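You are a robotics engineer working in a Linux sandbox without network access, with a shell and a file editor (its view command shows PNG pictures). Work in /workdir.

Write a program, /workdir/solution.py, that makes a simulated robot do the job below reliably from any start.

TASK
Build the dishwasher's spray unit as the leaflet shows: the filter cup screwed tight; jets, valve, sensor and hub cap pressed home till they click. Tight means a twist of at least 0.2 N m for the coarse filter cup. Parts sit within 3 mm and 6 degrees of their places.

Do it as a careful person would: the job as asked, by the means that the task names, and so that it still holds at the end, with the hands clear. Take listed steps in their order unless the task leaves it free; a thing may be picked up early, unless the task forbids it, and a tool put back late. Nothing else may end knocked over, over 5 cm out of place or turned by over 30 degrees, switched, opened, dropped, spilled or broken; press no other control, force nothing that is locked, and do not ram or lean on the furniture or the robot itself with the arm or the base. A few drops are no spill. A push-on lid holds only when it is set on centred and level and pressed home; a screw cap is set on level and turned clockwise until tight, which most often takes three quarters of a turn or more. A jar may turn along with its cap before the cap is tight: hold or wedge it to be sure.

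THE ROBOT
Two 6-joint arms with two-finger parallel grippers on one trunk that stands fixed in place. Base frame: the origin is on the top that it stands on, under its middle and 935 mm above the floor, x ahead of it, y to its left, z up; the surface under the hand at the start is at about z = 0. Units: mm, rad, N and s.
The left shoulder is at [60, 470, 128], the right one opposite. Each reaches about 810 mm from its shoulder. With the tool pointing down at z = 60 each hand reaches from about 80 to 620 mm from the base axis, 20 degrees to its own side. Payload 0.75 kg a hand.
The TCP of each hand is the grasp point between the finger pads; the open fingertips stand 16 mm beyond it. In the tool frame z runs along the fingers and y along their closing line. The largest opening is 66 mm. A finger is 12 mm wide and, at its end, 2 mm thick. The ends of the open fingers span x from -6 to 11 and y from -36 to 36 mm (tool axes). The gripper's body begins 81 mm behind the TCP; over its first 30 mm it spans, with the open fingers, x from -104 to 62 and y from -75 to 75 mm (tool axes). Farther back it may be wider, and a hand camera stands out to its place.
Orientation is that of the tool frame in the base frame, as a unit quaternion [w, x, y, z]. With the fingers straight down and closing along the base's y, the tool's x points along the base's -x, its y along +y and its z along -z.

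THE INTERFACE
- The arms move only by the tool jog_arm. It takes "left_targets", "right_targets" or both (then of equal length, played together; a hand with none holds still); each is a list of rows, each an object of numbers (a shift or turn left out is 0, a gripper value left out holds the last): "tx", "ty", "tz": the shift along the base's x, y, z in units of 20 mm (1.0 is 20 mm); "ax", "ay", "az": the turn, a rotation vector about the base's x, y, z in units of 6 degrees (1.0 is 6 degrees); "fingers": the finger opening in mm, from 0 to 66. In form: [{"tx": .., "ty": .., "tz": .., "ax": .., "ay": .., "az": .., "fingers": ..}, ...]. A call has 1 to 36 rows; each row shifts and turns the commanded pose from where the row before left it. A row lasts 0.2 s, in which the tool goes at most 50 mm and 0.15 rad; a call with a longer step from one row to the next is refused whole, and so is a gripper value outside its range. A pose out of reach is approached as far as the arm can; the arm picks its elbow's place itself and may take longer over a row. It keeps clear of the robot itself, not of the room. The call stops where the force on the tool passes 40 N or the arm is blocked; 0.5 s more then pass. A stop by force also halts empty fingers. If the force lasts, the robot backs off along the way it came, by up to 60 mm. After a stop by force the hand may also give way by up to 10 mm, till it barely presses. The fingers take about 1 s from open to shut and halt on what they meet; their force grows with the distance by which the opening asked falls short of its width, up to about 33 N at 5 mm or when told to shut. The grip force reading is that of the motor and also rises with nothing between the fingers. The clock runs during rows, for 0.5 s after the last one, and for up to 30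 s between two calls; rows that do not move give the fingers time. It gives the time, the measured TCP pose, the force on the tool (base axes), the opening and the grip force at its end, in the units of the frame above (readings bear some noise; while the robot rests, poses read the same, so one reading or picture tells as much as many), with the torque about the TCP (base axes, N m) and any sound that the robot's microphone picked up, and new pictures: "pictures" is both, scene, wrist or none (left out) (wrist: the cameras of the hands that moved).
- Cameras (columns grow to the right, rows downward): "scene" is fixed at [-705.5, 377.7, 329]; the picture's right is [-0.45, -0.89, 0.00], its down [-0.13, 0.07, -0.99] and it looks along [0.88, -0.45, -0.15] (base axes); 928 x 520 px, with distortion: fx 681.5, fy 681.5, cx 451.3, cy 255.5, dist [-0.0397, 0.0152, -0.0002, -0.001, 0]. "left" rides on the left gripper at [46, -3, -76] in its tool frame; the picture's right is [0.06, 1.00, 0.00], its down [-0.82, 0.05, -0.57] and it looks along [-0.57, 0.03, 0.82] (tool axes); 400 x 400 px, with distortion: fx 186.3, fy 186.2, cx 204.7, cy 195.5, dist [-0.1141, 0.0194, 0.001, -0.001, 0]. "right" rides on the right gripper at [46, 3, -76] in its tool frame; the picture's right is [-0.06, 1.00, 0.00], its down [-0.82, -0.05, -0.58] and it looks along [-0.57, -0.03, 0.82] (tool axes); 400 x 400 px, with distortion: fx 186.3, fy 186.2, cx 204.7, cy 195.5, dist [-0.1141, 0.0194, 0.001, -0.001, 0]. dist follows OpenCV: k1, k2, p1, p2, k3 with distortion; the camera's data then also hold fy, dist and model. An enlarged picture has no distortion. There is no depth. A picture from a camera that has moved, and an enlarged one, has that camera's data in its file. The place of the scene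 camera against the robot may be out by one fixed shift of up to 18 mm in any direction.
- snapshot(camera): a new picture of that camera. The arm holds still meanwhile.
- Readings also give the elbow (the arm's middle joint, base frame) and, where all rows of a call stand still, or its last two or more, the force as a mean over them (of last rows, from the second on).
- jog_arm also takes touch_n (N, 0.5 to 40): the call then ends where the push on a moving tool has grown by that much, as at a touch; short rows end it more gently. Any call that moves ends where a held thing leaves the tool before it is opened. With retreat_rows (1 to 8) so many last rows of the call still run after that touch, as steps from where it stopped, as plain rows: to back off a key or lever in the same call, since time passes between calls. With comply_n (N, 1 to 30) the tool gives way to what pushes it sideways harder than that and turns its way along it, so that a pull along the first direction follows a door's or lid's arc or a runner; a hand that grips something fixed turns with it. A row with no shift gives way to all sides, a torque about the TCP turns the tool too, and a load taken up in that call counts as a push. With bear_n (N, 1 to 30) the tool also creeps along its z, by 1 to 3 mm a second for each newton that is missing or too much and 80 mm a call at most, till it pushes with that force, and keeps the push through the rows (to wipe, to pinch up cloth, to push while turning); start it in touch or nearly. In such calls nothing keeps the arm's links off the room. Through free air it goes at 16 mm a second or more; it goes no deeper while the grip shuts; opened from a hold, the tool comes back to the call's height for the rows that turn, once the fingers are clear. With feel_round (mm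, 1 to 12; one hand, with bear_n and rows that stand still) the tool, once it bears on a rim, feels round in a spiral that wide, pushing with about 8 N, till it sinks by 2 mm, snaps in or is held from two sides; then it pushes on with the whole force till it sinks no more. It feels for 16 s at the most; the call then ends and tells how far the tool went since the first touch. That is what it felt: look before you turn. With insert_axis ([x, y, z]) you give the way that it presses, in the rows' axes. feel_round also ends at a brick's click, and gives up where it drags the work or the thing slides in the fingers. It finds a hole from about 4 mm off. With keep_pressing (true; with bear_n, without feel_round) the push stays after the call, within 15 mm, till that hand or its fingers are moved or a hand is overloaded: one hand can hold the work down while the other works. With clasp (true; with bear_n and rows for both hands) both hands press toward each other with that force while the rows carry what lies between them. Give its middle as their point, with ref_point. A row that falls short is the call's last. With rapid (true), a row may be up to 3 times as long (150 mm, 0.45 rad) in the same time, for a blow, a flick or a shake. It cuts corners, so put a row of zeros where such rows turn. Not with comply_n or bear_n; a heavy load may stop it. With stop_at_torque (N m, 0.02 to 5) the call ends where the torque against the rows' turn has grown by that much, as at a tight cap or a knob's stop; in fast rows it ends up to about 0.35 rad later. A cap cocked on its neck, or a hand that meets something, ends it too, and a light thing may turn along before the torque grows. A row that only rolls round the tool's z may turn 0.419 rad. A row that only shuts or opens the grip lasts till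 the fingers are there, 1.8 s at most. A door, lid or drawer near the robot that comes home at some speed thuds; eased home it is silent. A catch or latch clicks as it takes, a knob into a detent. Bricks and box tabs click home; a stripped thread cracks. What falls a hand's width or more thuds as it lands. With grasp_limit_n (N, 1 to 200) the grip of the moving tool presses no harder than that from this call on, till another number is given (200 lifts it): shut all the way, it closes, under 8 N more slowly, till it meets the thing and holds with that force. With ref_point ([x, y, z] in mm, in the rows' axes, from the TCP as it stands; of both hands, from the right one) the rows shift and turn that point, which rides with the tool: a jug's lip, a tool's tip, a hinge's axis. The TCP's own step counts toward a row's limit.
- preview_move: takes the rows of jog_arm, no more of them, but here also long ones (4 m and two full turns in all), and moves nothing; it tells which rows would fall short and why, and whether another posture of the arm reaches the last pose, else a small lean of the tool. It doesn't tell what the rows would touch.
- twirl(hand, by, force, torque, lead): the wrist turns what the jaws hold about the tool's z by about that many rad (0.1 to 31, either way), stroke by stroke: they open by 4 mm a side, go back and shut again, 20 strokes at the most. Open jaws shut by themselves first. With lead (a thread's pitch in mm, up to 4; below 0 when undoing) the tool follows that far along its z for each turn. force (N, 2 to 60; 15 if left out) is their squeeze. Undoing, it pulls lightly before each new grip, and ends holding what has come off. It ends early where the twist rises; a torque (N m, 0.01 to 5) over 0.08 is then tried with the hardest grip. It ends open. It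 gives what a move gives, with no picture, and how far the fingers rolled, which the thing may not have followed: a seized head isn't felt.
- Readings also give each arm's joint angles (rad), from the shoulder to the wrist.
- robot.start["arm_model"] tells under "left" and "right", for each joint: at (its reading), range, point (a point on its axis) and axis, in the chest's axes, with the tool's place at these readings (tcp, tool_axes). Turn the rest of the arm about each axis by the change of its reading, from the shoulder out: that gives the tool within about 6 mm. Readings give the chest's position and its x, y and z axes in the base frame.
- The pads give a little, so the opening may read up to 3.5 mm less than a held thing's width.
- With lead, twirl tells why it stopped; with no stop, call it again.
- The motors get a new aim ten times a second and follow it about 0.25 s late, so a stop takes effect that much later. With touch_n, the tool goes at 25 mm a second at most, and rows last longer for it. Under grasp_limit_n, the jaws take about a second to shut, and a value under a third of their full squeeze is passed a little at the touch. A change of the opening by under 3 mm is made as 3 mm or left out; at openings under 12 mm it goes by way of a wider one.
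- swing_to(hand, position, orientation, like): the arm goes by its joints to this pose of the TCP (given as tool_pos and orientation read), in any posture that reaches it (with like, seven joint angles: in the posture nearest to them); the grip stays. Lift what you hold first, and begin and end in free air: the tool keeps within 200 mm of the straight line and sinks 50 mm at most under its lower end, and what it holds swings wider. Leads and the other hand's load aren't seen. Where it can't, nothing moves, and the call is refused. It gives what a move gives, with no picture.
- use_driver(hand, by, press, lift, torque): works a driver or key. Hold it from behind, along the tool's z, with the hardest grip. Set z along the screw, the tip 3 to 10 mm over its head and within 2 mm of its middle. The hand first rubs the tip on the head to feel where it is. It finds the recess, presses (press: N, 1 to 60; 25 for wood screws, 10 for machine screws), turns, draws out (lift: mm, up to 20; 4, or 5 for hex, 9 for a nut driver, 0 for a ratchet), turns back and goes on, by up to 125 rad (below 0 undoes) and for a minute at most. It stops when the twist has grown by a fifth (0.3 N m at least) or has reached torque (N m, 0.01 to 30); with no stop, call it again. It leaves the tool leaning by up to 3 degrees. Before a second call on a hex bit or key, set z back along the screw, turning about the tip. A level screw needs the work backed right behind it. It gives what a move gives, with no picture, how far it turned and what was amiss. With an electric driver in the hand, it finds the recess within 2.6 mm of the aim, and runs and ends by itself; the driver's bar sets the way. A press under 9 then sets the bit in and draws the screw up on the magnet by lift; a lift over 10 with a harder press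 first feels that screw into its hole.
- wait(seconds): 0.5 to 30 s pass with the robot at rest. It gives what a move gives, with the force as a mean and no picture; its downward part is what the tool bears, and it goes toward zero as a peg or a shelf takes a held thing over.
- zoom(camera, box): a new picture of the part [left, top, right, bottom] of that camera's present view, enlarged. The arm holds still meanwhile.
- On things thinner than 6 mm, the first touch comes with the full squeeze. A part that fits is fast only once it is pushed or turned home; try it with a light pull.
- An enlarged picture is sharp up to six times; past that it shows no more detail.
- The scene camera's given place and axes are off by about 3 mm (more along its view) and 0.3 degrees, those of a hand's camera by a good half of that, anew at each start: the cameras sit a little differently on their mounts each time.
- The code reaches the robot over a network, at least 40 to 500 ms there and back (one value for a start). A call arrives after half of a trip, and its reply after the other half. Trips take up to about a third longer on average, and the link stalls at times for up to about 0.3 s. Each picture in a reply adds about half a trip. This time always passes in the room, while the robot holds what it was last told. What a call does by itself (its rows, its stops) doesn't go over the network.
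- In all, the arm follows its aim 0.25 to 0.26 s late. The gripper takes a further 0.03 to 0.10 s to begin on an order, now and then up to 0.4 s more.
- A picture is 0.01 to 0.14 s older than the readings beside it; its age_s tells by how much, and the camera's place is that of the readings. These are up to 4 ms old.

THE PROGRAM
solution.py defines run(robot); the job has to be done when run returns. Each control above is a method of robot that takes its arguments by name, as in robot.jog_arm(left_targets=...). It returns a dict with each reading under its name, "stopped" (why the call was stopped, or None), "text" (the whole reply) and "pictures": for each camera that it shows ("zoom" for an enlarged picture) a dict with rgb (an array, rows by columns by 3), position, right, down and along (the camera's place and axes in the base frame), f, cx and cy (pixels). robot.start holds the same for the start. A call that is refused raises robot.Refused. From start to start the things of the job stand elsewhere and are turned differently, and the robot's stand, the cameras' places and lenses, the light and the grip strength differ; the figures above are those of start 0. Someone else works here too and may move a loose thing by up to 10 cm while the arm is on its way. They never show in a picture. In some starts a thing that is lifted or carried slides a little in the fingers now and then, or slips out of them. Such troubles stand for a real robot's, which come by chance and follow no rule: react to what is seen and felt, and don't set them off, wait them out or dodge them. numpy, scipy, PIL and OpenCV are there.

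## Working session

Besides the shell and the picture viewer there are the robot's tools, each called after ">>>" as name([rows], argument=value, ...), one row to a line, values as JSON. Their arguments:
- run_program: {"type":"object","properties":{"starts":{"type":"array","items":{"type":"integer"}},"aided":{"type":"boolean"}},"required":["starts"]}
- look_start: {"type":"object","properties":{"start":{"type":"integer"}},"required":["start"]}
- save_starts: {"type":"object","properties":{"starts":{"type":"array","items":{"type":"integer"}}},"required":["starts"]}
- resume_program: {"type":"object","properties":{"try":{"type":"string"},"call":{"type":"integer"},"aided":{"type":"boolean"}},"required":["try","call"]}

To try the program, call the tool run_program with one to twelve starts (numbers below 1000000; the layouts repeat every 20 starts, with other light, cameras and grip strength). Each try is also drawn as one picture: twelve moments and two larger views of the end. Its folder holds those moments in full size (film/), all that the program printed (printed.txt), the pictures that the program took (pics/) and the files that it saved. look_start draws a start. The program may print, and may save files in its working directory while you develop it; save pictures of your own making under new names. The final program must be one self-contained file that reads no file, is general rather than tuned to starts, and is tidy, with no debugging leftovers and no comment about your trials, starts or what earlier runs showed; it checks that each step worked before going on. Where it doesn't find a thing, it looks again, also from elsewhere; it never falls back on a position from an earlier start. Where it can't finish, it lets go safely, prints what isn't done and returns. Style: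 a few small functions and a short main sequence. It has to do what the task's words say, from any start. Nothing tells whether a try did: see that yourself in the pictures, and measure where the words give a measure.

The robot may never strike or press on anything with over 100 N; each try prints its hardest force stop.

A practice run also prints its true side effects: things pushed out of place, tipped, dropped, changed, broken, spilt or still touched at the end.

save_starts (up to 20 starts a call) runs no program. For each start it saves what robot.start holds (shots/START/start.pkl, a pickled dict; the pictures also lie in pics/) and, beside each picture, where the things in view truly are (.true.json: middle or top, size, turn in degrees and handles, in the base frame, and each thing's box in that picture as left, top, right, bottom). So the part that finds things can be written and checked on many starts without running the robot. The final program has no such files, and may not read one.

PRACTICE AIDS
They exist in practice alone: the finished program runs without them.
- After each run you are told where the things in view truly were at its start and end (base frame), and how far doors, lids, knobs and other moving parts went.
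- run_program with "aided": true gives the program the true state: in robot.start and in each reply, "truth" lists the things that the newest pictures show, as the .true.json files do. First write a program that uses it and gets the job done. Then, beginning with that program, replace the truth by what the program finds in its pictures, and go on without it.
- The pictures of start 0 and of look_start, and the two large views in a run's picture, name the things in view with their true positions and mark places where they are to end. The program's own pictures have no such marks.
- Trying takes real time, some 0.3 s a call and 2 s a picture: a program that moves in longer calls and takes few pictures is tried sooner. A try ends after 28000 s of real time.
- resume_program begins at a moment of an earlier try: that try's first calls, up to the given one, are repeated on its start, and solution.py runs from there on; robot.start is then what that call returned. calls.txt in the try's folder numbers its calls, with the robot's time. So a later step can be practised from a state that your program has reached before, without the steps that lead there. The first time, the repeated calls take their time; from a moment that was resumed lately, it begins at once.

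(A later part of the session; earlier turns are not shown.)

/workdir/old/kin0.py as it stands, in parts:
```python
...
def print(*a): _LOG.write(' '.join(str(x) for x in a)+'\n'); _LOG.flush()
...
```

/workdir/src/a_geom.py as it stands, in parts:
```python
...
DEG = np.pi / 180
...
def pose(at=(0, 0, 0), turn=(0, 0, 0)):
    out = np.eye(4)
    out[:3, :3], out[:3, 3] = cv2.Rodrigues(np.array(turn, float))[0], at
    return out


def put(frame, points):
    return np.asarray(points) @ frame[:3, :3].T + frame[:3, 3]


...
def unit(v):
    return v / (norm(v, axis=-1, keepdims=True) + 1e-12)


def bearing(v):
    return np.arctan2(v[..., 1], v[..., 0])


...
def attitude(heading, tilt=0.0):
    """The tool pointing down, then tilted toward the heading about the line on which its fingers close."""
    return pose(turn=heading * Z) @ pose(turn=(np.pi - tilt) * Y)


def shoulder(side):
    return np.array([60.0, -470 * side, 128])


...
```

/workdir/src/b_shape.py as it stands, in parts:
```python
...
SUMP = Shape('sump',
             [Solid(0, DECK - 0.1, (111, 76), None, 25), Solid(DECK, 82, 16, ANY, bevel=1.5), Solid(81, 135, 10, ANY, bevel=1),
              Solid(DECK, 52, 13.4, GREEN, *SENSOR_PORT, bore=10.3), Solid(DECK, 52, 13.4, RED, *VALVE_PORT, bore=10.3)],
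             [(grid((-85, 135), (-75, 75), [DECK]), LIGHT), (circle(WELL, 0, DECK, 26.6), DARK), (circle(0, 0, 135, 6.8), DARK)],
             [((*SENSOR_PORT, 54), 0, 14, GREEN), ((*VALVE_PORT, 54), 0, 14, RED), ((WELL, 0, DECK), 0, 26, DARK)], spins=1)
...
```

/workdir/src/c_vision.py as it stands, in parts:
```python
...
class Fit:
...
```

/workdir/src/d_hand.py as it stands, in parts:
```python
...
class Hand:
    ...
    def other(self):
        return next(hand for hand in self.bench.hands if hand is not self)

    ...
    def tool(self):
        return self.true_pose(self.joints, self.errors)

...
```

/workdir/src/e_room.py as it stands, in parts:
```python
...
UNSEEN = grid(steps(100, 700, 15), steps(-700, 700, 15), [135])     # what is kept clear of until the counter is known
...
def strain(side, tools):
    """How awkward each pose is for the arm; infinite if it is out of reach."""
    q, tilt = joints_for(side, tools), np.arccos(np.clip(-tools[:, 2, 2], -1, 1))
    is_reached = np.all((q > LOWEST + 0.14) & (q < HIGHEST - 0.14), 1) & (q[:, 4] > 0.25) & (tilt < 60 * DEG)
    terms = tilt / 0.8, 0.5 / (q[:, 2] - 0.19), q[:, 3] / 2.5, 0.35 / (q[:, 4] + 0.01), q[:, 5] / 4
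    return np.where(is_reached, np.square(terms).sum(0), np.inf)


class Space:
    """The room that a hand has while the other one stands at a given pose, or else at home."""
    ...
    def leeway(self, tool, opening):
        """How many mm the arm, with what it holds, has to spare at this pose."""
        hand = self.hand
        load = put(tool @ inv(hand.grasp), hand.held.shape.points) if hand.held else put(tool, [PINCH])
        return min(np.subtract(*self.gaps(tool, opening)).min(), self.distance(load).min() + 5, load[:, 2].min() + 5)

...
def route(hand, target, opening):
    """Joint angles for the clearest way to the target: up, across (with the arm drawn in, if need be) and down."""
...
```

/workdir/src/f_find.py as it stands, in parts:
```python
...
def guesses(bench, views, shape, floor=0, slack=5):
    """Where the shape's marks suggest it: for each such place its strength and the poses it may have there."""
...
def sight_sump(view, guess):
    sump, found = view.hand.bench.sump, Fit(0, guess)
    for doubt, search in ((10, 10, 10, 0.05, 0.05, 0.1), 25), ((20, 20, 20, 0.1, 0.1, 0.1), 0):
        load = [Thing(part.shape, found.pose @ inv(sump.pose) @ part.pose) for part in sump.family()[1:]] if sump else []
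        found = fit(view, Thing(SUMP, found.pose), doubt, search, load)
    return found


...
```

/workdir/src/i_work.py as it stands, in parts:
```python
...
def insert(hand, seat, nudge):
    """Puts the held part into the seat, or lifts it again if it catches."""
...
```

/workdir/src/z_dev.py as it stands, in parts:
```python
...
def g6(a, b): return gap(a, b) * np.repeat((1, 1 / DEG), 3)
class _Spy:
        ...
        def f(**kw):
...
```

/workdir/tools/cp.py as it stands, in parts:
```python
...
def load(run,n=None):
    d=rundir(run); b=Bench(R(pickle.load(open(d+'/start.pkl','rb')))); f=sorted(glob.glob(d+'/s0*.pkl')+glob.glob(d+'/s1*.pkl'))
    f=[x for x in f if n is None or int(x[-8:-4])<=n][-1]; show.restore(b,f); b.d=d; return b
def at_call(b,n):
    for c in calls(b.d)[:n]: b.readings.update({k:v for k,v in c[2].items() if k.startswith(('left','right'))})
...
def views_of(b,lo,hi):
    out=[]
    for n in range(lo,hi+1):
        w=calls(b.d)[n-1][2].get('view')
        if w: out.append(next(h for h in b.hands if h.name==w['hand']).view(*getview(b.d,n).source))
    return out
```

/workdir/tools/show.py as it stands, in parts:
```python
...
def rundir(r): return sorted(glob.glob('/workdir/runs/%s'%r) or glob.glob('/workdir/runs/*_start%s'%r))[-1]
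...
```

```bash
cd /workdir && cat src/z_dev.py build.sh smoke trb rg tools/cp.py tools/ed.py; ls tools
```

```text
# ================================================================ DEV ONLY
import os as _os, pickle as _pickle, time as _time, traceback as _tb
np.set_printoptions(precision=1, suppress=True, linewidth=200)
class _Dev:
    file = None; n = 0; clock = 0; calls = []
def log(*a):
    if _Dev.file is None: _Dev.file = open('log.txt', 'w')
    _Dev.file.write('%4d %6.1f ' % (_Dev.n, _Dev.clock) + ' '.join('%.2f' % x if isinstance(x, float) else str(x) for x in a) + '\n'); _Dev.file.flush()
def g6(a, b): return gap(a, b) * np.repeat((1, 1 / DEG), 3)
class _Spy:
    def __init__(s, robot): s.robot, s.start, s.Refused, s.last = robot, robot.start, robot.Refused, dict(robot.start)
    def __getattr__(s, name):
        def f(**kw):
            try: r = getattr(s.robot, name)(**kw)
            except s.Refused as e:
                log('REFUSED', name, e); raise
            _Dev.n += 1; s.last.update(r); _Dev.clock = s.last['clock']
            odd = [l for l in r['text'].split('\n') if not l.startswith(('left', 'right', 'clock', 'chest', 'head', 'taken', 'stops so far')) and 'times; it has' not in l]
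            if odd or r['stopped']: log('   *', name, r['stopped'] or '', ' | '.join(odd)[:400])
            _Dev.calls.append((name, kw, {k: v for k, v in r.items() if k not in ('pictures', 'text')}))
            return r
        return f
_look = Hand.look
def _look2(self, *a, **k):
    v = _look(self, *a, **k); v.n = _Dev.n; p, q, op = v.source
    _Dev.calls[-1][2]['view'] = dict(pic={k: x for k, x in p.items() if k != 'rgb'}, camera=v.camera, tool=v.tool, q=q, op=op, hand=self.name, fits=[])
    cv2.imwrite('v%04d.png' % v.n, p['rgb'][..., ::-1]); return v
Hand.look = _look2
_glide = Hand.glide
def _glide2(self, target, *a, **k):
    b = self.joints; lead = self.lead.copy(); r = _glide(self, target, *a, **k)
    _Dev.calls[-1][2]['glide'] = dict(hand=self.name, before=b, want=self.joints_at(target), got=self.joints, lead=lead, miss=g6(target, self.tool), caller=_tb.extract_stack()[-2].name); return r
Hand.glide = _glide2
_fit = fit
def fit(view, thing, doubt, search=0.0, others=()):
    F = _fit(view, thing, doubt, search, others)
    if hasattr(view, 'n'): _Dev.calls[view.n - 1][2]['view']['fits'].append((thing.shape.name, thing.pose, doubt, search, F.pose, F.score, F.count, [(o.shape.name, o.pose) for o in others]))
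    return F
def tell(chain):
    return ' > '.join('%s%d' % (n.hand.name[0].upper() + 'e' * int(abs(n.grasp[2, 1]) > .5), round(np.arccos(-np.clip(n.grasp[2, 2], -1, 1)) / DEG)) if isinstance(n, Hold) else
                      'seat%d' % n.seat.at[0] if n.seat else '(%d,%d,%s)' % (*n.middle[:2], '%d' % (bearing(n.axis) / DEG) if n.is_lying else 'up') for n in chain)
def crop(view, top):
    s = int(26 * view.scale(top)); cv2.imwrite('d%04d.png' % _Dev.n, cv2.resize(cv2.getRectSubPix(np.ascontiguousarray(view.source[0]['rgb'][..., ::-1]), (s, s), tuple(map(float, view.pixels(top)))), (96, 96), interpolation=cv2.INTER_AREA)); return ''
def after(hand, part):
    b = hand.bench; guide = b.fitted(part.seat.guide); v = hand.look(np.vstack([part.points + o for o in circle(0, 0, 0, 8)[::9]]))
    G = fit(v, guide, (1.5, 1.5, 1, .002, .002, .002), 3, [t for t in b.things if t is not guide]); P = part.seat.frame(G.pose); P = max(P @ spins(part.shape.spins), key=lambda f: f[:3, 0] @ part.pose[:3, 0])
    F = max(fit(v, Thing(part.shape, moved(P, np.r_[0, 0, 0, x, y, 0])), (.4, .4, .6, .1, .1, .001) if part.shape.disc else (1, 1, 2, .03, .03, .05), 0, [t for t in b.things if t is not part]) for x, y in ((0, 0), (.1, 0), (-.1, 0), (0, .1), (0, -.1))[:5 if part.shape.disc else 1])
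    return '%.2f %d %s guide %.2f %d %s' % (F.score, F.count, g6(P, F.pose), G.score, G.count, g6(guide.pose, G.pose)[:3])
def draw_map(b, V):
    im = cv2.cvtColor(np.clip(top_view(V, [], 10, LIGHT), 0, 255).astype(np.uint8), cv2.COLOR_GRAY2BGR); px = lambda p: ((p[:, :2] - COUNTER[0, 0, :2]) / CELL).round().astype(np.int32)
    u = px(b.clutter); im[u[:, 0], u[:, 1]] = np.c_[255 - b.clutter[:, 2] * .9, 0 * u[:, 0], b.clutter[:, 2] * .9]
    for p in b.things:
        for so in p.shape.solids: cv2.polylines(im, [cv2.convexHull(px(put(p.pose, so.corners()))[:, ::-1].copy())], True, (0, 255, 0))
    cv2.imwrite('map%04d.png' % _Dev.n, im[::-1, ::-1]); return [s.name for s in dict.fromkeys(KIT) if b.lacks(s)]
def _pack(t): return (t.shape.name, t.pose, t.floor, [_pack(x) for x in t.bears], t.seat and SEATS.index(t.seat) + 1, t.is_home, t.hinge, t.sureness)
def _unpack(d): return Thing(next(s for s in KIT + [SUMP] if s.name == d[0]), d[1], d[2], [_unpack(x) for x in d[3]], SEATS[d[4] - 1] if d[4] else None, d[5], *(d[6:] if len(d) > 7 else (None, 0.5 * any(d[6]))))
def checkpoint(b):
    if not _os.path.exists('start.pkl'): _pickle.dump(b.hands[0].robot.start, open('start.pkl', 'wb'))
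    _pickle.dump((_pack(b.sump), [_pack(t) for t in b.loose], np.float16(b.clutter), [(h.errors, h.lead, h.aim, h.aim_is_known, h.command) for h in b.hands], {k: v for k, v in b.readings.items() if k != 'pictures'}), open('s%04d.pkl' % _Dev.n, 'wb'))
    return 'cpu %.0f' % _time.process_time()
def restore(b, path):
    s, l, c, hs, rd = _pickle.load(open(path, 'rb')); b.sump, b.loose, b.clutter = _unpack(s), [_unpack(t) for t in l], c.astype(float); b.readings.update(rd)
    for h, x in zip(b.hands, hs): h.errors, h.lead, h.aim, h.aim_is_known, h.command = (*x, chain(h.side, x[2])[0])[:5]
_init = Bench.__init__
def _init2(self, robot):
    path = globals().get('RESUME')
    if path: robot.start = _pickle.load(open(_os.path.dirname(path) + '/start.pkl', 'rb')); _Dev.n = _Dev.n0 = int(path[-8:-4]); _Dev.calls += [('', {}, {})] * _Dev.n
    _init(self, robot)
    if path: restore(self, path)
    for t in self.things * bool(path):
        if t.hinge is None: t.hinge = min(self.hands, key=lambda h: norm(h.tool[:3, 3] - t.at)).tool[:3, 1]
Bench.__init__ = _init2
_advance = advance
def advance(b):
    _Dev.steps = getattr(_Dev, 'steps', 0) + 1
    return _Dev.steps > globals().get('STEPS', 999) or _advance(b)
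_run = run
def run(robot):
    t = _time.time()
    try: _run(_Spy(robot))
    except Exception:
        log('CRASH', _tb.format_exc())
    finally:
        log('END real %.0f cpu %.0f' % (_time.time() - t, _time.process_time())); _pickle.dump(_Dev.calls, open('calls.pkl', 'wb'))
# build.sh [checkpoint.pkl]
cd /workdir; (cat src/[a-w]_*.py; [ -n "$1" ] && echo "RESUME='$(realpath $1)'"; cat src/z_dev.py) > solution.py; python3 -m py_compile solution.py
#!/bin/bash
# smoke RUN... : offline logic test, two at a time
cd /workdir; bash build.sh; [ -n "$EXTRA" ] && cat $EXTRA >> solution.py; printf '%s\n' "$@" | xargs -P2 -n1 python3 tools/fake.py
for r in "$@"; do echo "# $r"; grep -A40 CRASH tmp/fake$r/log.txt | grep -v '\^\|~~' | tail -9; grep -E "TROUBLE|END|found" tmp/fake$r/log.txt; done
#!/bin/bash
# tr BATCH : troubles of each try
for d in /workdir/runs/$1*; do echo "# ${d##*/} $(tail -1 $d/log.txt | tr -s ' ')"; grep -E "TROUBLE|pop|thud|crack|REFUSED" $d/log.txt | tr -s ' ' | sed -E 's/^ ?([0-9]+) [0-9.]+ (TROUBLE )?/\1 /' | cut -c1-${2:-100} | paste -sd';' ; grep -A60 CRASH $d/log.txt | grep -E "^ *File|Error" | tail -4 | tr -s ' ' | paste -sd' '; done | grep -v '^$'
#!/bin/bash
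# rg RUN lo hi [drop pattern] : log lines of these calls
awk -v a=$2 -v b=$3 '$1+0>=a && $1+0<=b' /workdir/runs/$1/log.txt | grep -vE "\.cand|${4:-XXXX}" | tr -s ' ' | sed -E 's/^ ?([0-9]+) [0-9.]+ /\1 /; s/\[ /[/g; s/-0\. /0 /g; s/\. / /g' | cut -c1-${5:-110}
"""load(run, n) -> Bench restored from a checkpoint, offline"""
import sys,time; sys.path.insert(0,'/workdir/tools')
import show
from show import *
L=[]; show.log=lambda *a: L.append(a)
src=open('/workdir/src/z_dev.py').read()
exec('import pickle as _pickle\n'+src[src.index('def g6'):src.index('class _Spy')]+src[src.index('def tell'):src.index('def crop')]+src[src.index('def _pack'):src.index('def checkpoint')]+src[src.index('def restore'):src.index('_init = ')],show.__dict__)
from show import *
class R:
    class Refused(Exception): pass
    def __init__(s,start): s.start=start
def load(run,n=None):
    d=rundir(run); b=Bench(R(pickle.load(open(d+'/start.pkl','rb')))); f=sorted(glob.glob(d+'/s0*.pkl')+glob.glob(d+'/s1*.pkl'))
    f=[x for x in f if n is None or int(x[-8:-4])<=n][-1]; show.restore(b,f); b.d=d; return b
def at_call(b,n):
    for c in calls(b.d)[:n]: b.readings.update({k:v for k,v in c[2].items() if k.startswith(('left','right'))})
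def plot(b,tools=(),out='/workdir/tmp/a.png',k=1.0):
    W=int(1300*k);H=int(800*k); im=np.full((H,W,3),255,np.uint8); px=lambda p:np.c_[(600-p[:,1])*k,(750-p[:,0])*k].round().astype(np.int32)
    for p,u in zip(b.clutter,px(b.clutter)): cv2.circle(im,tuple(u.tolist()),2,(int(255-p[2]*.9),150,int(p[2]*.9)),-1)
    for t in b.things:
        for so in t.shape.solids: cv2.polylines(im,[cv2.convexHull(px(put(t.pose,so.corners())))],True,(0,130,0))
    for h,T in tools:
        for u in px(put(T,hand_points(20)[0])): cv2.circle(im,tuple(u.tolist()),1,(0,0,255) if h.side>0 else (255,0,0),-1)
        for seg in link_points(h.side,joints_for(h.side,T)): cv2.polylines(im,[px(seg)],False,(0,0,0),2)
    cv2.imwrite(out,im)
def views_of(b,lo,hi):
    out=[]
    for n in range(lo,hi+1):
        w=calls(b.d)[n-1][2].get('view')
        if w: out.append(next(h for h in b.hands if h.name==w['hand']).view(*getview(b.d,n).source))
    return out
def sub(p,*pairs):
    p='/workdir/src/'+p; s=open(p).read()
    for a,b in pairs:
        assert a in s,(p,a); s=s.replace(a,b)
    open(p,'w').write(s)
def between(p,a,b,new):
    p='/workdir/src/'+p; s=open(p).read(); i=s.index(a); j=s.index(b,i) if b else len(s); open(p,'w').write(s[:i]+new+s[j:])
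audit.py
cal1.py
cal2.py
cal3.py
closefit.py
clut.py
cp.py
cupv.py
data.py
dims.py
dry.py
dry2.py
ed.py
exam.py
fake.py
find.py
geo.py
geo1.py
geo2.py
geo3.py
geo4.py
glides.py
hand.py
inhand.py
inseat.py
lag.py
lay.py
mast.py
mont.py
off.py
plot.py
pushes.py
recal.py
refind.py
refit.py
regrasp.py
rows.py
selfgap.py
show.py
stiff.py
stiff2.py
stress1.py
t8.py
turnroom.py
walk.py
widefit.py
```

```bash
cd /workdir && cp -r src old/src_v7 && ./trb 030 70 && grep -h "sightings" runs/0{27,28,30}_start*/log.txt | sed -E "s/[0-9]+'//g; s/[', ]//g; s/.*sightings//" | awk '{l=gsub(/l/,"l"); r=gsub(/r/,"r"); printf "%d/%d ", l, r}'; echo; for s in 52 54 59; do echo "## $s"; grep -E "sightings|sump|found" runs/030_start$s/log.txt | grep -v "see sump\|close sump" | head -12 | cut -c1-200; done
```

```text
# 030_start48 1728 3035.8 END real 3891 cpu 403
173 the valve is not home;185 the valve does not click;577 no way to take the wash jet to its place;584 no way to take the wash jet to its place;624 no way to take the wash jet to its place;810 the hub cap does not get to its place;1229 the wash jet does not get to its place;1322 the wash jet is not home;1340 the wash jet does not click;1554 no way to take the wash jet to its place;1561 no way to take the wash jet to its place;1601 no way to take the wash jet to its place;1641 no way to take the wash jet to its place;1681 no way to take the wash jet to its place;1721 no way to take the wash jet to its place
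# 030_start49 1260 2253.0 END real 2916 cpu 251
278 the valve does not get to its place;393 the valve does not get to its place;1260 no clear way for the left hand;1260 no clear way for the left hand;1260 no clear way for the left hand;1260 no clear way for the left hand;1260 no clear way for the left hand;1260 no clear way for the left hand
# 030_start50  430 739.5 END real 952 cpu 121
277 no room to turn the filter cup;280 no room to turn the filter cup;315 no room to turn the filter cup;351 no room to turn the filter cup;387 no room to turn the filter cup;423 no room to turn the filter cup
# 030_start51 1775 3276.0 END real 4172 cpu 408
274 the valve does not get to its place;382 the valve does not get to its place;1100 the wash jet is not home;1117 the wash jet does not click;1307 no way to take the wash jet to its place;1412 no way to take the wash jet to its place;1419 no way to take the wash jet to its place;1459 no way to take the wash jet to its place
# 030_start52  637 1340.4 END real 1346 cpu 120
70 the sump is not seen well enough;321 the valve does not get to its place;484 no room to turn the filter cup;487 no room to turn the filter cup;522 no room to turn the filter cup;558 no room to turn the filter cup;594 no room to turn the filter cup;630 no room to turn the filter cup
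# 030_start53 1515 2716.1 END real 3355 cpu 323
216 the strainer is not where it was;764 the spray arm is not where it was;977 the wash jet is not home;996 the wash jet does not click;1186 the wash jet does not get to its place;1328 * jog_arm heard: pop;1365 the hub cap is not home;1377 stopped in row 5 (right hand): the held thing left the tool; the ;1424 the fingers missed the hub cap;1426 no clear way for the right hand;1468 the hub cap is not where it was;1508 no way to take the hub cap to its place
# 030_start54 1690 2955.5 END real 3310 cpu 370
72 the sump is not seen well enough;137 no clear way for the left hand;202 no clear way for the left hand;268 no clear way for the left hand;530 the valve does not get to its place;1467 the wash jet is not to be found;1507 the wash jet is not to be found;1551 the wash jet is not to be found;1595 the wash jet is not to be found;1639 the wash jet is not to be found;1683 the wash jet is not to be found
# 030_start55 2743 5618.4 END real 6376 cpu 484
80 the sensor is not where it was;336 the valve does not get to its place;433 the valve does not get to its place;575 the valve does not get to its place;622 the valve is not where it was;762 the valve does not get to its place;1282 the hub cap does not get to its place;1363 the hub cap is not home;1374 the hub cap does not click;1511 the hub cap does not get to its place;1643 the hub cap does not get to its place;2020 the wash jet is not home;2040 the wash jet does not click;2671 the spray arm is not where it was
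# 030_start56  750 1217.7 END real 1442 cpu 139
290 the valve does not get to its place;398 the valve does not get to its place;597 no room to turn the filter cup;600 no room to turn the filter cup;635 no room to turn the filter cup;671 no room to turn the filter cup;707 no room to turn the filter cup;743 no room to turn the filter cup
# 030_start57 2053 4109.4 END real 5366 cpu 648
241 the valve does not get to its place;333 the sump is not where it was;1316 the wash jet does not get to its place;1557 the drive jet does not get to its place;1633 the drive jet is not home;1655 the drive jet does not click
# 030_start58 1494 2929.2 END real 4091 cpu 324
79 the sensor is not where it was;274 the valve does not get to its place;1326 the drive jet is not home;1344 the drive jet does not click
# 030_start59 1481 2689.2 END real 3117 cpu 345
72 the sump is not seen well enough;137 the sump is not seen well enough;984 the spray arm is not where it was;1259 the wash jet is not to be found;1298 the wash jet is not to be found;1342 the wash jet is not to be found;1386 the wash jet is not to be found;1430 the wash jet is not to be found;1474 the wash jet is not to be found
6/11 6/11 7/10 7/11 6/11 8/11 6/11 7/11 6/11 6/12 6/9 7/11 7/11 6/11 7/11 9/11 6/11 6/11 6/10 6/11 8/11 6/11 8/11 6/11 5/11 8/11 1/4 8/10 7/11 1/10 9/8 5/10 7/10 7/11 7/11 1/4 4/11 5/11 
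## 52
  70  147.8 sightings ['l75', 'r81', 'r84', 'r77', 'r88']
  70  147.8 TROUBLE the sump is not seen well enough
 139  303.9 sightings ['l83', 'r86', 'r87', 'r86', 'r82', 'r87', 'r87', 'r84', 'r81', 'r80', 'r82', 'l88', 'l90', 'l83', 'l84', 'l92', 'l84', 'l86']
 139  303.9 sump [220.6 -36.4   0.   -0.   -0.  -98.1] [array([ 0.3,  0.2, -0.1, -2.1,  0.8,  2.4]), array([ 0.7, -0. ,  0. , -0.7, -1.4,  1. ])]
 139  303.9 found 18 []
 522 1111.5 sump again [-0.   1.1  0.   0.   0.   0.1]
 522 1111.5 found 13 []
 558 1183.8 sump again [0.1 1.3 0.  0.  0.  0.1]
 558 1183.8 found 13 []
 594 1253.9 sump again [0.1 0.9 0.  0.  0.  0.1]
 594 1253.9 found 13 []
 630 1324.5 sump again [0.1 0.6 0.  0.  0.  0.1]
## 54
  72  122.7 sightings ['l83', 'r89', 'r89', 'r82', 'r90', 'r90', 'r90', 'r90', 'r92', 'r87', 'r92']
  72  122.7 TROUBLE the sump is not seen well enough
 337  595.8 sightings ['l80', 'l84', 'r89', 'r91', 'r89', 'r92', 'r92', 'r92', 'r90', 'r91', 'l90', 'l87', 'l81', 'l88', 'l88', 'l82', 'l83']
 337  595.8 sump [147.6 -98.    0.    0.    0.   91.5] [array([-0.1,  0.4, -0.3,  1.7, -0.7, -2.1]), array([ 0. ,  0.2, -0. , -1.8,  1.1,  2.8])]
 337  595.8 found 17 ['wash jet']
 370  675.3 found 17 ['wash jet']
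 404  726.8 found 17 ['wash jet']
 572  982.9 sump again [-0.  -0.   0.   0.   0.   0.1]
 572  982.9 found 16 ['wash jet']
1467 2567.8 TROUBLE the wash jet is not to be found
1503 2620.8 sump again [ 0.1 -0.   0.   0.   0.   0.1]
1503 2620.8 found 2 ['wash jet']
## 59
  72  118.4 sightings ['l88', 'r92', 'r87', 'r86', 'r91']
  72  118.4 TROUBLE the sump is not seen well enough
 137  235.3 sightings ['r93', 'r89', 'r88', 'r89', 'r88', 'r93', 'r91', 'r92', 'r87', 'r89', 'r89', 'l91', 'l90', 'l91', 'l91']
 137  235.3 TROUBLE the sump is not seen well enough
 202  351.7 sightings ['l87', 'r92', 'r87', 'r87', 'r88', 'r88', 'r94', 'r92', 'r90', 'r87', 'r89', 'r88', 'l93', 'l92', 'l92', 'l91']
 202  351.7 sump [240.2 -86.7   0.    0.    0.  -88.4] [array([-1.4, -0.4, -0.2,  3.7, -1.6,  3.8]), array([-0.2, -0.1, -0.4,  1. , -3.7,  0.8])]
 202  351.7 found 17 ['wash jet']
 235  430.2 found 17 ['wash jet']
 269  481.4 found 17 ['wash jet']
1025 1822.5 sump again [-0.1  0.1  0.   0.   0.   0.2]
1025 1822.5 found 6 ['wash jet']
1259 2325.7 TROUBLE the wash jet is not to be found
```

```bash
cd /workdir && cat tools/fake.py tools/show.py tools/turnroom.py tools/stress1.py tools/audit.py
```

```text
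"""fake.py RUN | fake.py N (layout from shots): kinematic stand-in; the survey replays RUN's pictures, later fits are an oracle"""
import sys,os,glob,pickle,json,time; sys.path.insert(0,'/workdir')
import solution as s, numpy as np, cv2
arg=sys.argv[1]; os.makedirs('/workdir/tmp/fake'+arg,exist_ok=True); os.chdir('/workdir/tmp/fake'+arg)
class Fake:
    Refused=ValueError
    def __init__(f,start,pics=()):
        f.start=start; f.r=dict(start,left_gripper_force=33,right_gripper_force=33); f.pics=list(pics)
        f.T={h:s.chain(k,np.delete(f.r[h+'_joint angles'],2))[0] for h,k in s.SIDES.items()}
    def reply(f,dt,text='',**k):
        for h,sd in s.SIDES.items():
            q=a=s.joints_for(sd,f.T[h])
            for _ in range(2): q=a+s.DROOP*s.weight_torques(sd,q)
            f.r[h+'_joint angles']=np.insert(q,2,0); f.r[h+'_tool_pos']=s.chain(sd,q)[0][:3,3]
        f.r['clock']+=dt; return {**f.r,'stopped':None,'text':'clock'+text,**k}
    def jog_arm(f,**kw):
        for h in f.T:
            for r in kw.get(h+'_targets',[]):
                g=np.array([r[k] for k in s.ROW_KEYS])*s.ROW_UNITS; n=len(kw[h+'_targets']); assert s.norm(g[:3])<50 and s.norm(g[3:])<.15 and n<37
                f.T[h]=s.moved(f.T[h],g)
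                if 'fingers' in r:
                    H=next(x for x in B.hands if x.name==h); tip=s.put(H.tool,s.PINCH-3*s.Z); w=r['fingers']; assert 0<=w<=66
                    near=[t for t in B.things if t.shape.grip is not None and min(s.norm(s.put(t.pose,t.shape.grip)-tip),s.norm(t.middle-tip))<7]
                    f.r[h+'_opening']=near[0].shape.span(s.inv(near[0].pose)@H.tool)-1.6 if w==0 and near else w
        assert len({len(v) for k,v in kw.items() if 'targets' in k})==1
        return f.reply(n*.2+.7)
    def swing_to(f,hand,like,**k): f.T[hand]=s.chain(s.SIDES[hand],np.delete(like,2))[0]; return f.reply(1)
    def snapshot(f,camera,box=None):
        if f.pics:
            w,rgb=f.pics.pop(0); assert w['hand']==camera; q=w['q']
            return f.reply(.3,pictures={camera:dict(w['pic'],rgb=rgb)},**{camera+'_joint angles':np.insert(q,2,0),camera+'_tool_pos':s.chain(s.SIDES[camera],q)[0][:3,3]})
        p=f.start['pictures'][camera]; return f.reply(.3,pictures={camera:p,'zoom':p})
    zoom=snapshot
def oracle():
    s.fit=lambda view,thing,*a,**k: s.Fit(.8*(rng.random()>float(os.environ.get('FAULT',0))),thing.pose,100); s.after=lambda *a:''; cv2.imwrite=lambda *a:0; s.checkpoint=lambda b:'cpu %.0f'%time.process_time()
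    rng=np.random.default_rng(int(sys.argv[2]) if len(sys.argv)>2 else 0)
    def rev(view,part):
        if not part.shape.disc or part.sureness or s.unit(view.eye-part.at)@part.axis<.55: return False
        r=part.is_lying and rng.random()<.5; part.sureness=-1 if r else 1; return r
    s.is_reversed=rev
    def push(p):
        if p[0][2]>=6: B.heard+='snap'
        p[0][0].glide(s.up(p[0][0].tool,-1))
    s.push=push
    def rolled(tool,a,_r=s.rolled):
        for h in F.T: F.r[h+'_moment']=[0,0,.6 if a<-2 else .1]
        return _r(tool,a)
    s.rolled=rolled
s.LEAD*=0; s.GRIND*=0
_i=s.Bench.__init__
def init(self,robot):
    global B; B=self; _i(self,robot)
s.Bench.__init__=init
if '_' in arg:
    d='/workdir/runs/'+arg; n=int(sorted(glob.glob(d+'/s0*.pkl'))[0][-8:-4]); C=pickle.load(open(d+'/calls.pkl','rb'))
    F=Fake(pickle.load(open(d+'/start.pkl','rb')),[(c[2]['view'],cv2.imread(d+'/v%04d.png'%i)[...,::-1]) for i,c in enumerate(C[:n],1) if 'view' in c[2]])
    _s=s.survey
    def survey(b,h):
        if os.environ.get('REPLAY'): _s(b,h)
        else:
            aims=[(h.aim,h.command) for h in b.hands]; s.restore(b,d+'/s%04d.pkl'%n); b.readings.update(F.r)
            for h,(a,c) in zip(b.hands,aims): h.aim,h.command,h.lead=a,c,s.LEAD
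        F.pics=[]; oracle()
    s.survey=survey; s.search=lambda b,h:0
s.run(F)
"""show.py RUN n n ... : montage of logged views with their fits -> tmp/a.png"""
import sys,glob,pickle
sys.path.insert(0,'/workdir/tools'); from mont import mont
for f in sorted(glob.glob('/workdir/src/[a-w]_*.py')): exec(compile(open(f).read(),f,'exec'))
np.set_printoptions(precision=2,suppress=True,linewidth=200)
SH={s.name:s for s in list(globals().values()) if isinstance(s,Shape)}
def rundir(r): return sorted(glob.glob('/workdir/runs/%s'%r) or glob.glob('/workdir/runs/*_start%s'%r))[-1]
_C={}
def calls(d):
    if d not in _C: _C[d]=pickle.load(open(d+'/calls.pkl','rb'))
    return _C[d]
def getview(d,n):
    w=calls(d)[n-1][2]['view']; p=dict(w['pic']); p['rgb']=cv2.imread(d+'/v%04d.png'%n)[...,::-1]
    v=View(p,w['camera'],[put(w['tool'],b) for b in finger_blinds(w['op'])]); v.tool=w['tool']; v.w=w; v.raw=p['rgb']; v.source=(p,w['q'],w['op']); return v
def draw(view,things,k=1,others=()):
    im=cv2.resize(np.ascontiguousarray(view.raw[...,::-1]),None,fx=k,fy=k,interpolation=cv2.INTER_CUBIC)
    for t in things:
        P,N,_=edges(view,t,others)
        for u in (view.pixels(put(t.pose,P))+.5)*k-.5: cv2.circle(im,tuple((u*16).round().astype(int).tolist()),8,(255,0,255),-1,cv2.LINE_AA,4)
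    return im
if __name__=='__main__':
    ims=[];lab=[];k=1
    for a in sys.argv[1:]:
        if a.startswith('k='): k=float(a[2:]); continue
        if a.endswith(':'): d=rundir(a[:-1]); continue
        lo,hi=(a.split('-')*2)[:2]
        for n in range(int(lo),min(int(hi),len(calls(d)))+1):
            if 'view' not in calls(d)[n-1][2]: continue
            v=getview(d,n); best={}
            for f in v.w['fits']:
                key=(f[0],tuple((f[4][:3,3]/40).round()))
                if key not in best or f[5]>=best[key][5]-.02 or f is v.w['fits'][-1]: best[key]=f
            ims.append(draw(v,[Thing(SH[f[0]],f[4]) for f in best.values() if f[5]>.3 or len(best)<4],k,[Thing(SH[a],b) for f in v.w['fits'][-1:] for a,b in f[7]])); lab.append('%s:%d '%(d.split('start')[-1],n)+' '.join('%.2f'%f[5] for f in list(best.values())[:5]))
    cv2.imwrite('/workdir/tmp/a.png',mont(ims,min(len(ims),int(4.01/k)),labels=lab))
import sys; sys.path.insert(0,'/workdir/tools')
from cp import *
for run,n in [a.split(':') for a in sys.argv[1:]]:
    b=load(run,int(n)); cup=b.fitted(CUP); g=grasps(CUP)[0]; print(run,cup.at)
    for hand in b.hands:
        sp=Space(hand,without=[cup])
        for tool in Hold(hand,g).tools(cup):
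            sweep=np.array([rolled(tool,t) for t in steps(0,-3.9,.3)]); c=strain(hand.side,sweep).max()
            if c<np.inf and abs(np.diff(joints_for(hand.side, sweep)[:, 5])).max() < 1:
                r=[sp.room(s,66) for s in sweep]; s=sweep[np.argmin(r)]; G,M=sp.gaps(s,66); i=np.argmin(G/M); P=hand_points(66)[0]
                p=put(s,P[min(i,len(P)-1)]); t=min(sp.things,key=lambda t:clearance(p[None],[t])[0])
                print('  ',hand.name,'%.1f room %.2f gap %.1f'%(c,min(r),G[i]),P[min(i,len(P)-1)],t.shape.name,put(inv(b.sump.pose),p))
_adv2, _press = advance, press
def advance(b):
    global GRIP_BEARS
    if not hasattr(_Dev, 'rng'):
        seed = int(abs(b.hands[0].robot.start['left_tool_pos'][0]) * 10); _Dev.rng = np.random.default_rng(seed); _Dev.weak = set()
    GRIP_BEARS = .3 if _Dev.rng.random() < .5 else .85
    seats = next_seats(b); before = [t.seat for t in b.things]; calm = all(t.is_home for t in b.sump.family())
    def peek(seat, tag):
        part = seated(b, seat); real = [t for t in b.things if t.seat is seat]; g = b.fitted(seat.guide)
        try:
            h = go_over(b, part.middle + (seat.mouth + 50) * Z, part)
            for t in real: g.bears.remove(t)
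            try: log('PEEK', tag, seat.shape.name, sticks_in(h, seat))
            finally: g.bears.extend(real)
        except Trouble as e: log('PEEK failed', tag, seat.shape.name, e)
    look = seats and calm and (len(seats) == 1 or _Dev.rng.random() < .2)
    if look: peek(seats[0], 'empty')
    log('grip bears', GRIP_BEARS)
    r = _adv2(b)
    for t in b.things:
        if look and t.seat not in before: peek(t.seat, 'full')
    return r
def press(hand, seat, goal, most):
    if not hand.held and seat.fit == 'click' and seat.shape not in _Dev.weak and _Dev.rng.random() < .3:
        _Dev.weak.add(seat.shape); most = 3; log('WEAK press')
    return _press(hand, seat, goal, most)
"""audit.py GLOB : per try: snaps heard, click parts without a snap, largest tilts, cup twist, arm angle"""
import sys,glob,re
import numpy as np
vec=lambda s:[np.array([float(x) for x in m.replace(',',' ').split()]) for m in re.findall(r'\[([^\]]*)\]',s)]
for d in sorted(glob.glob('/workdir/runs/'+sys.argv[1])):
    T=open(d+'/log.txt').read().split('\n'); tilts=[]; mute=[]; tw=[]; ang=None; tip=0
    for l in T:
        m=re.search(r'^ *(\d+).* (FITTED|PRESSED) (sensor|valve|wash jet|drive jet|hub cap) (True|False)',l)
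        if m and m[4]=='True': tilts.append((round(float(np.hypot(*vec(l)[0][3:5])),1),m[3].split()[0],m[2][0]+m[1]))
        if m and m[2]=='PRESSED': tip+=1
        if m and m[2]=='PRESSED' and m[4]=='False': mute.append(m[1]+m[3])
        if '  turn ' in l: tw.append(vec(l)[0][2])
        if 'arm angle' in l: ang=l.split()[-1]
    print(d[-7:],'snaps',sum(l.count('snap') for l in T),'tip',tip,'mute',mute,'twist %.2f/%.2f'%(tw[-1],np.median(tw)) if tw else '','arm',ang,' '.join('%s:%s@%s'%t for t in sorted(tilts)[::-1][:3]))
```

```bash
cd /workdir && ls runs/030_start54/map* runs/030_start59/map* runs/030_start52/map* | head -30 | tr '\n' ' '; cat > tools/site.py <<'EOF'
import sys; sys.path.insert(0,'/workdir/tools')
from cp import *
ims=[]
for run in sys.argv[1:]:
    d=rundir(run); n=int(sorted(glob.glob(d+'/s0*.pkl'))[0][-8:-4]); b=load(run,n); now=b.sump; b.sump=None
    V=views_of(b,1,36); print(run,len(V),'now',g6(np.eye(4),now.pose))
    for i,v in enumerate(V):
        fits=[sight_sump(v,p[0]) for _,p in guesses(b,[v],SUMP,slack=9)]
        F=max(fits,key=lambda f:f.count*f.score**4,default=Fit())
        if F.score>.45: print('   ',i,v.hand.name,'%.2f'%F.score,F.count,g6(np.eye(4),F.pose))
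EOF
mv tools/site.py tools/sumpsite.py; time python3 tools/sumpsite.py 030_start52 030_start54 030_start59
```

```text
runs/030_start52/map0139.png runs/030_start52/map0522.png runs/030_start52/map0558.png runs/030_start52/map0594.png runs/030_start52/map0630.png runs/030_start54/map0337.png runs/030_start54/map0370.png runs/030_start54/map0404.png runs/030_start54/map0572.png runs/030_start54/map1503.png runs/030_start54/map1543.png runs/030_start54/map1587.png runs/030_start54/map1631.png runs/030_start54/map1675.png runs/030_start59/map0202.png runs/030_start59/map0235.png runs/030_start59/map0269.png runs/030_start59/map1025.png runs/030_start59/map1294.png runs/030_start59/map1334.png runs/030_start59/map1378.png runs/030_start59/map1422.png runs/030_start59/map1466.png 030_start52 13 now [220.31 -35.27   0.    -0.    -0.   -98.1 ]
    5 left 0.76 140 [266.58 -98.28  -0.42  -0.13  -0.12 -99.78]
030_start54 13 now [147.82 -97.9    0.     0.     0.    91.38]
    5 left 0.82 148 [ 232.9  -129.99   -0.14   -0.16    0.43   92.45]
030_start59 13 now [240.06 -86.41   0.     0.     0.   -88.31]
    4 left 0.86 179 [314.23 -89.87  -1.    -0.    -0.07 -89.83]
    5 left 0.91 113 [314.4  -89.63  -0.31   0.05   0.04 -89.74]
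    12 right 0.92 189 [314.78 -89.19  -0.07  -0.1    0.01 -89.8 ]
real	0m13.720s
user	0m11.119s
sys	0m0.665s
```

```bash
cd /workdir && cat > tools/orbitstat.py <<'EOF'
import sys; sys.path.insert(0,'/workdir/tools')
from cp import *
for a in sys.argv[1:]:
    run,lo,hi=a.split(':'); d=rundir(run); n=int(sorted(glob.glob(d+'/s0*.pkl'))[0][-8:-4]); b=load(run,n)
    print(run,' '.join('%.2f/%d'%(F.score,F.count) for v in views_of(b,int(lo),int(hi)) if v.hand.name=='left' for F in [sight_sump(v,b.sump.pose)]))
EOF
python3 tools/orbitstat.py 030_start59:73:137 030_start59:138:202 030_start54:269:337 030_start48:1:70 030_start55:1:70; ./rg 030_start54 128 140; python3 - <<'EOF'
import sys; sys.path.insert(0,'/workdir/tools')
from cp import *
b=load('030_start54',404); s=b.sump; b.sump=None; b.loose=[]; b.clutter=UNSEEN
for h in b.hands: h.errors=0*h.errors
at_call(b,137); h=b.hands[0]; print(h.tool[:3,3],h.joints,h.other.tool[:3,3])
centre=put(s.pose,(25,0,60)); outward=unit((centre-shoulder(h.side))*(1,1,0)); sp=Space(h)
for heading,tilt in ((150,-25),(120,-45),(60,-25),(10,-25),(0,0),(-60,-5),(-100,-30),(-150,-45)):
    facing=attitude(bearing(outward)+heading*DEG,tilt*DEG)@pose((28,0,-158)); tools=[pose(centre-k*outward)@facing for k in range(0,260,20)]
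    for t,c in zip(tools,strain(h.side,np.array(tools))):
        if c<4 and sp.leeway(t,66)>20:
            try: route(h,t,66); r='ok'
            except Trouble as e: r=e
            print(heading,tilt,t[:3,3],r); break
EOF
```

```text
030_start59 0.00/0 0.00/0 0.00/0 0.00/0 0.88/50 0.88/192 0.99/40 0.94/26 0.91/184 0.91/164 0.92/80 0.91/188 0.91/132 0.92/179
030_start59 0.00/0 0.00/0 0.00/0 0.92/42 0.85/166 0.93/83 0.89/142 0.86/24 0.93/187 0.92/164 0.91/82 0.92/190 0.92/131 0.90/179
030_start54 0.00/0 0.00/0 0.00/0 0.00/0 0.00/0 0.81/128 0.84/115 0.94/21 0.90/189 0.88/184 0.95/96 0.82/198 0.89/202 0.88/179 0.81/106 0.84/197
030_start48 0.00/0 0.00/0 0.00/0 0.00/0 0.82/50 0.89/178 0.99/34 0.90/12 0.95/194 0.93/189 0.92/88 0.88/188 0.90/182 0.93/179
030_start55 0.00/0 0.00/0 0.00/0 0.00/0 0.77/46 0.76/109 0.99/27 0.00/0 0.92/187 0.92/180 0.97/75 0.80/166 0.89/131
137 TROUBLE no clear way for the left handTraceback (most recent call last):
  File "<stdin>", line 3, in <module>
  File "/workdir/tools/cp.py", line 14, in load
    f=[x for x in f if n is None or int(x[-8:-4])<=n][-1]; show.restore(b,f); b.d=d; return b
      ~~~~~~~~~~~~~~~~~~~~~~~~~~~~~~~~~~~~~~~~~~~~~~~^^^^
IndexError: list index out of range
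```

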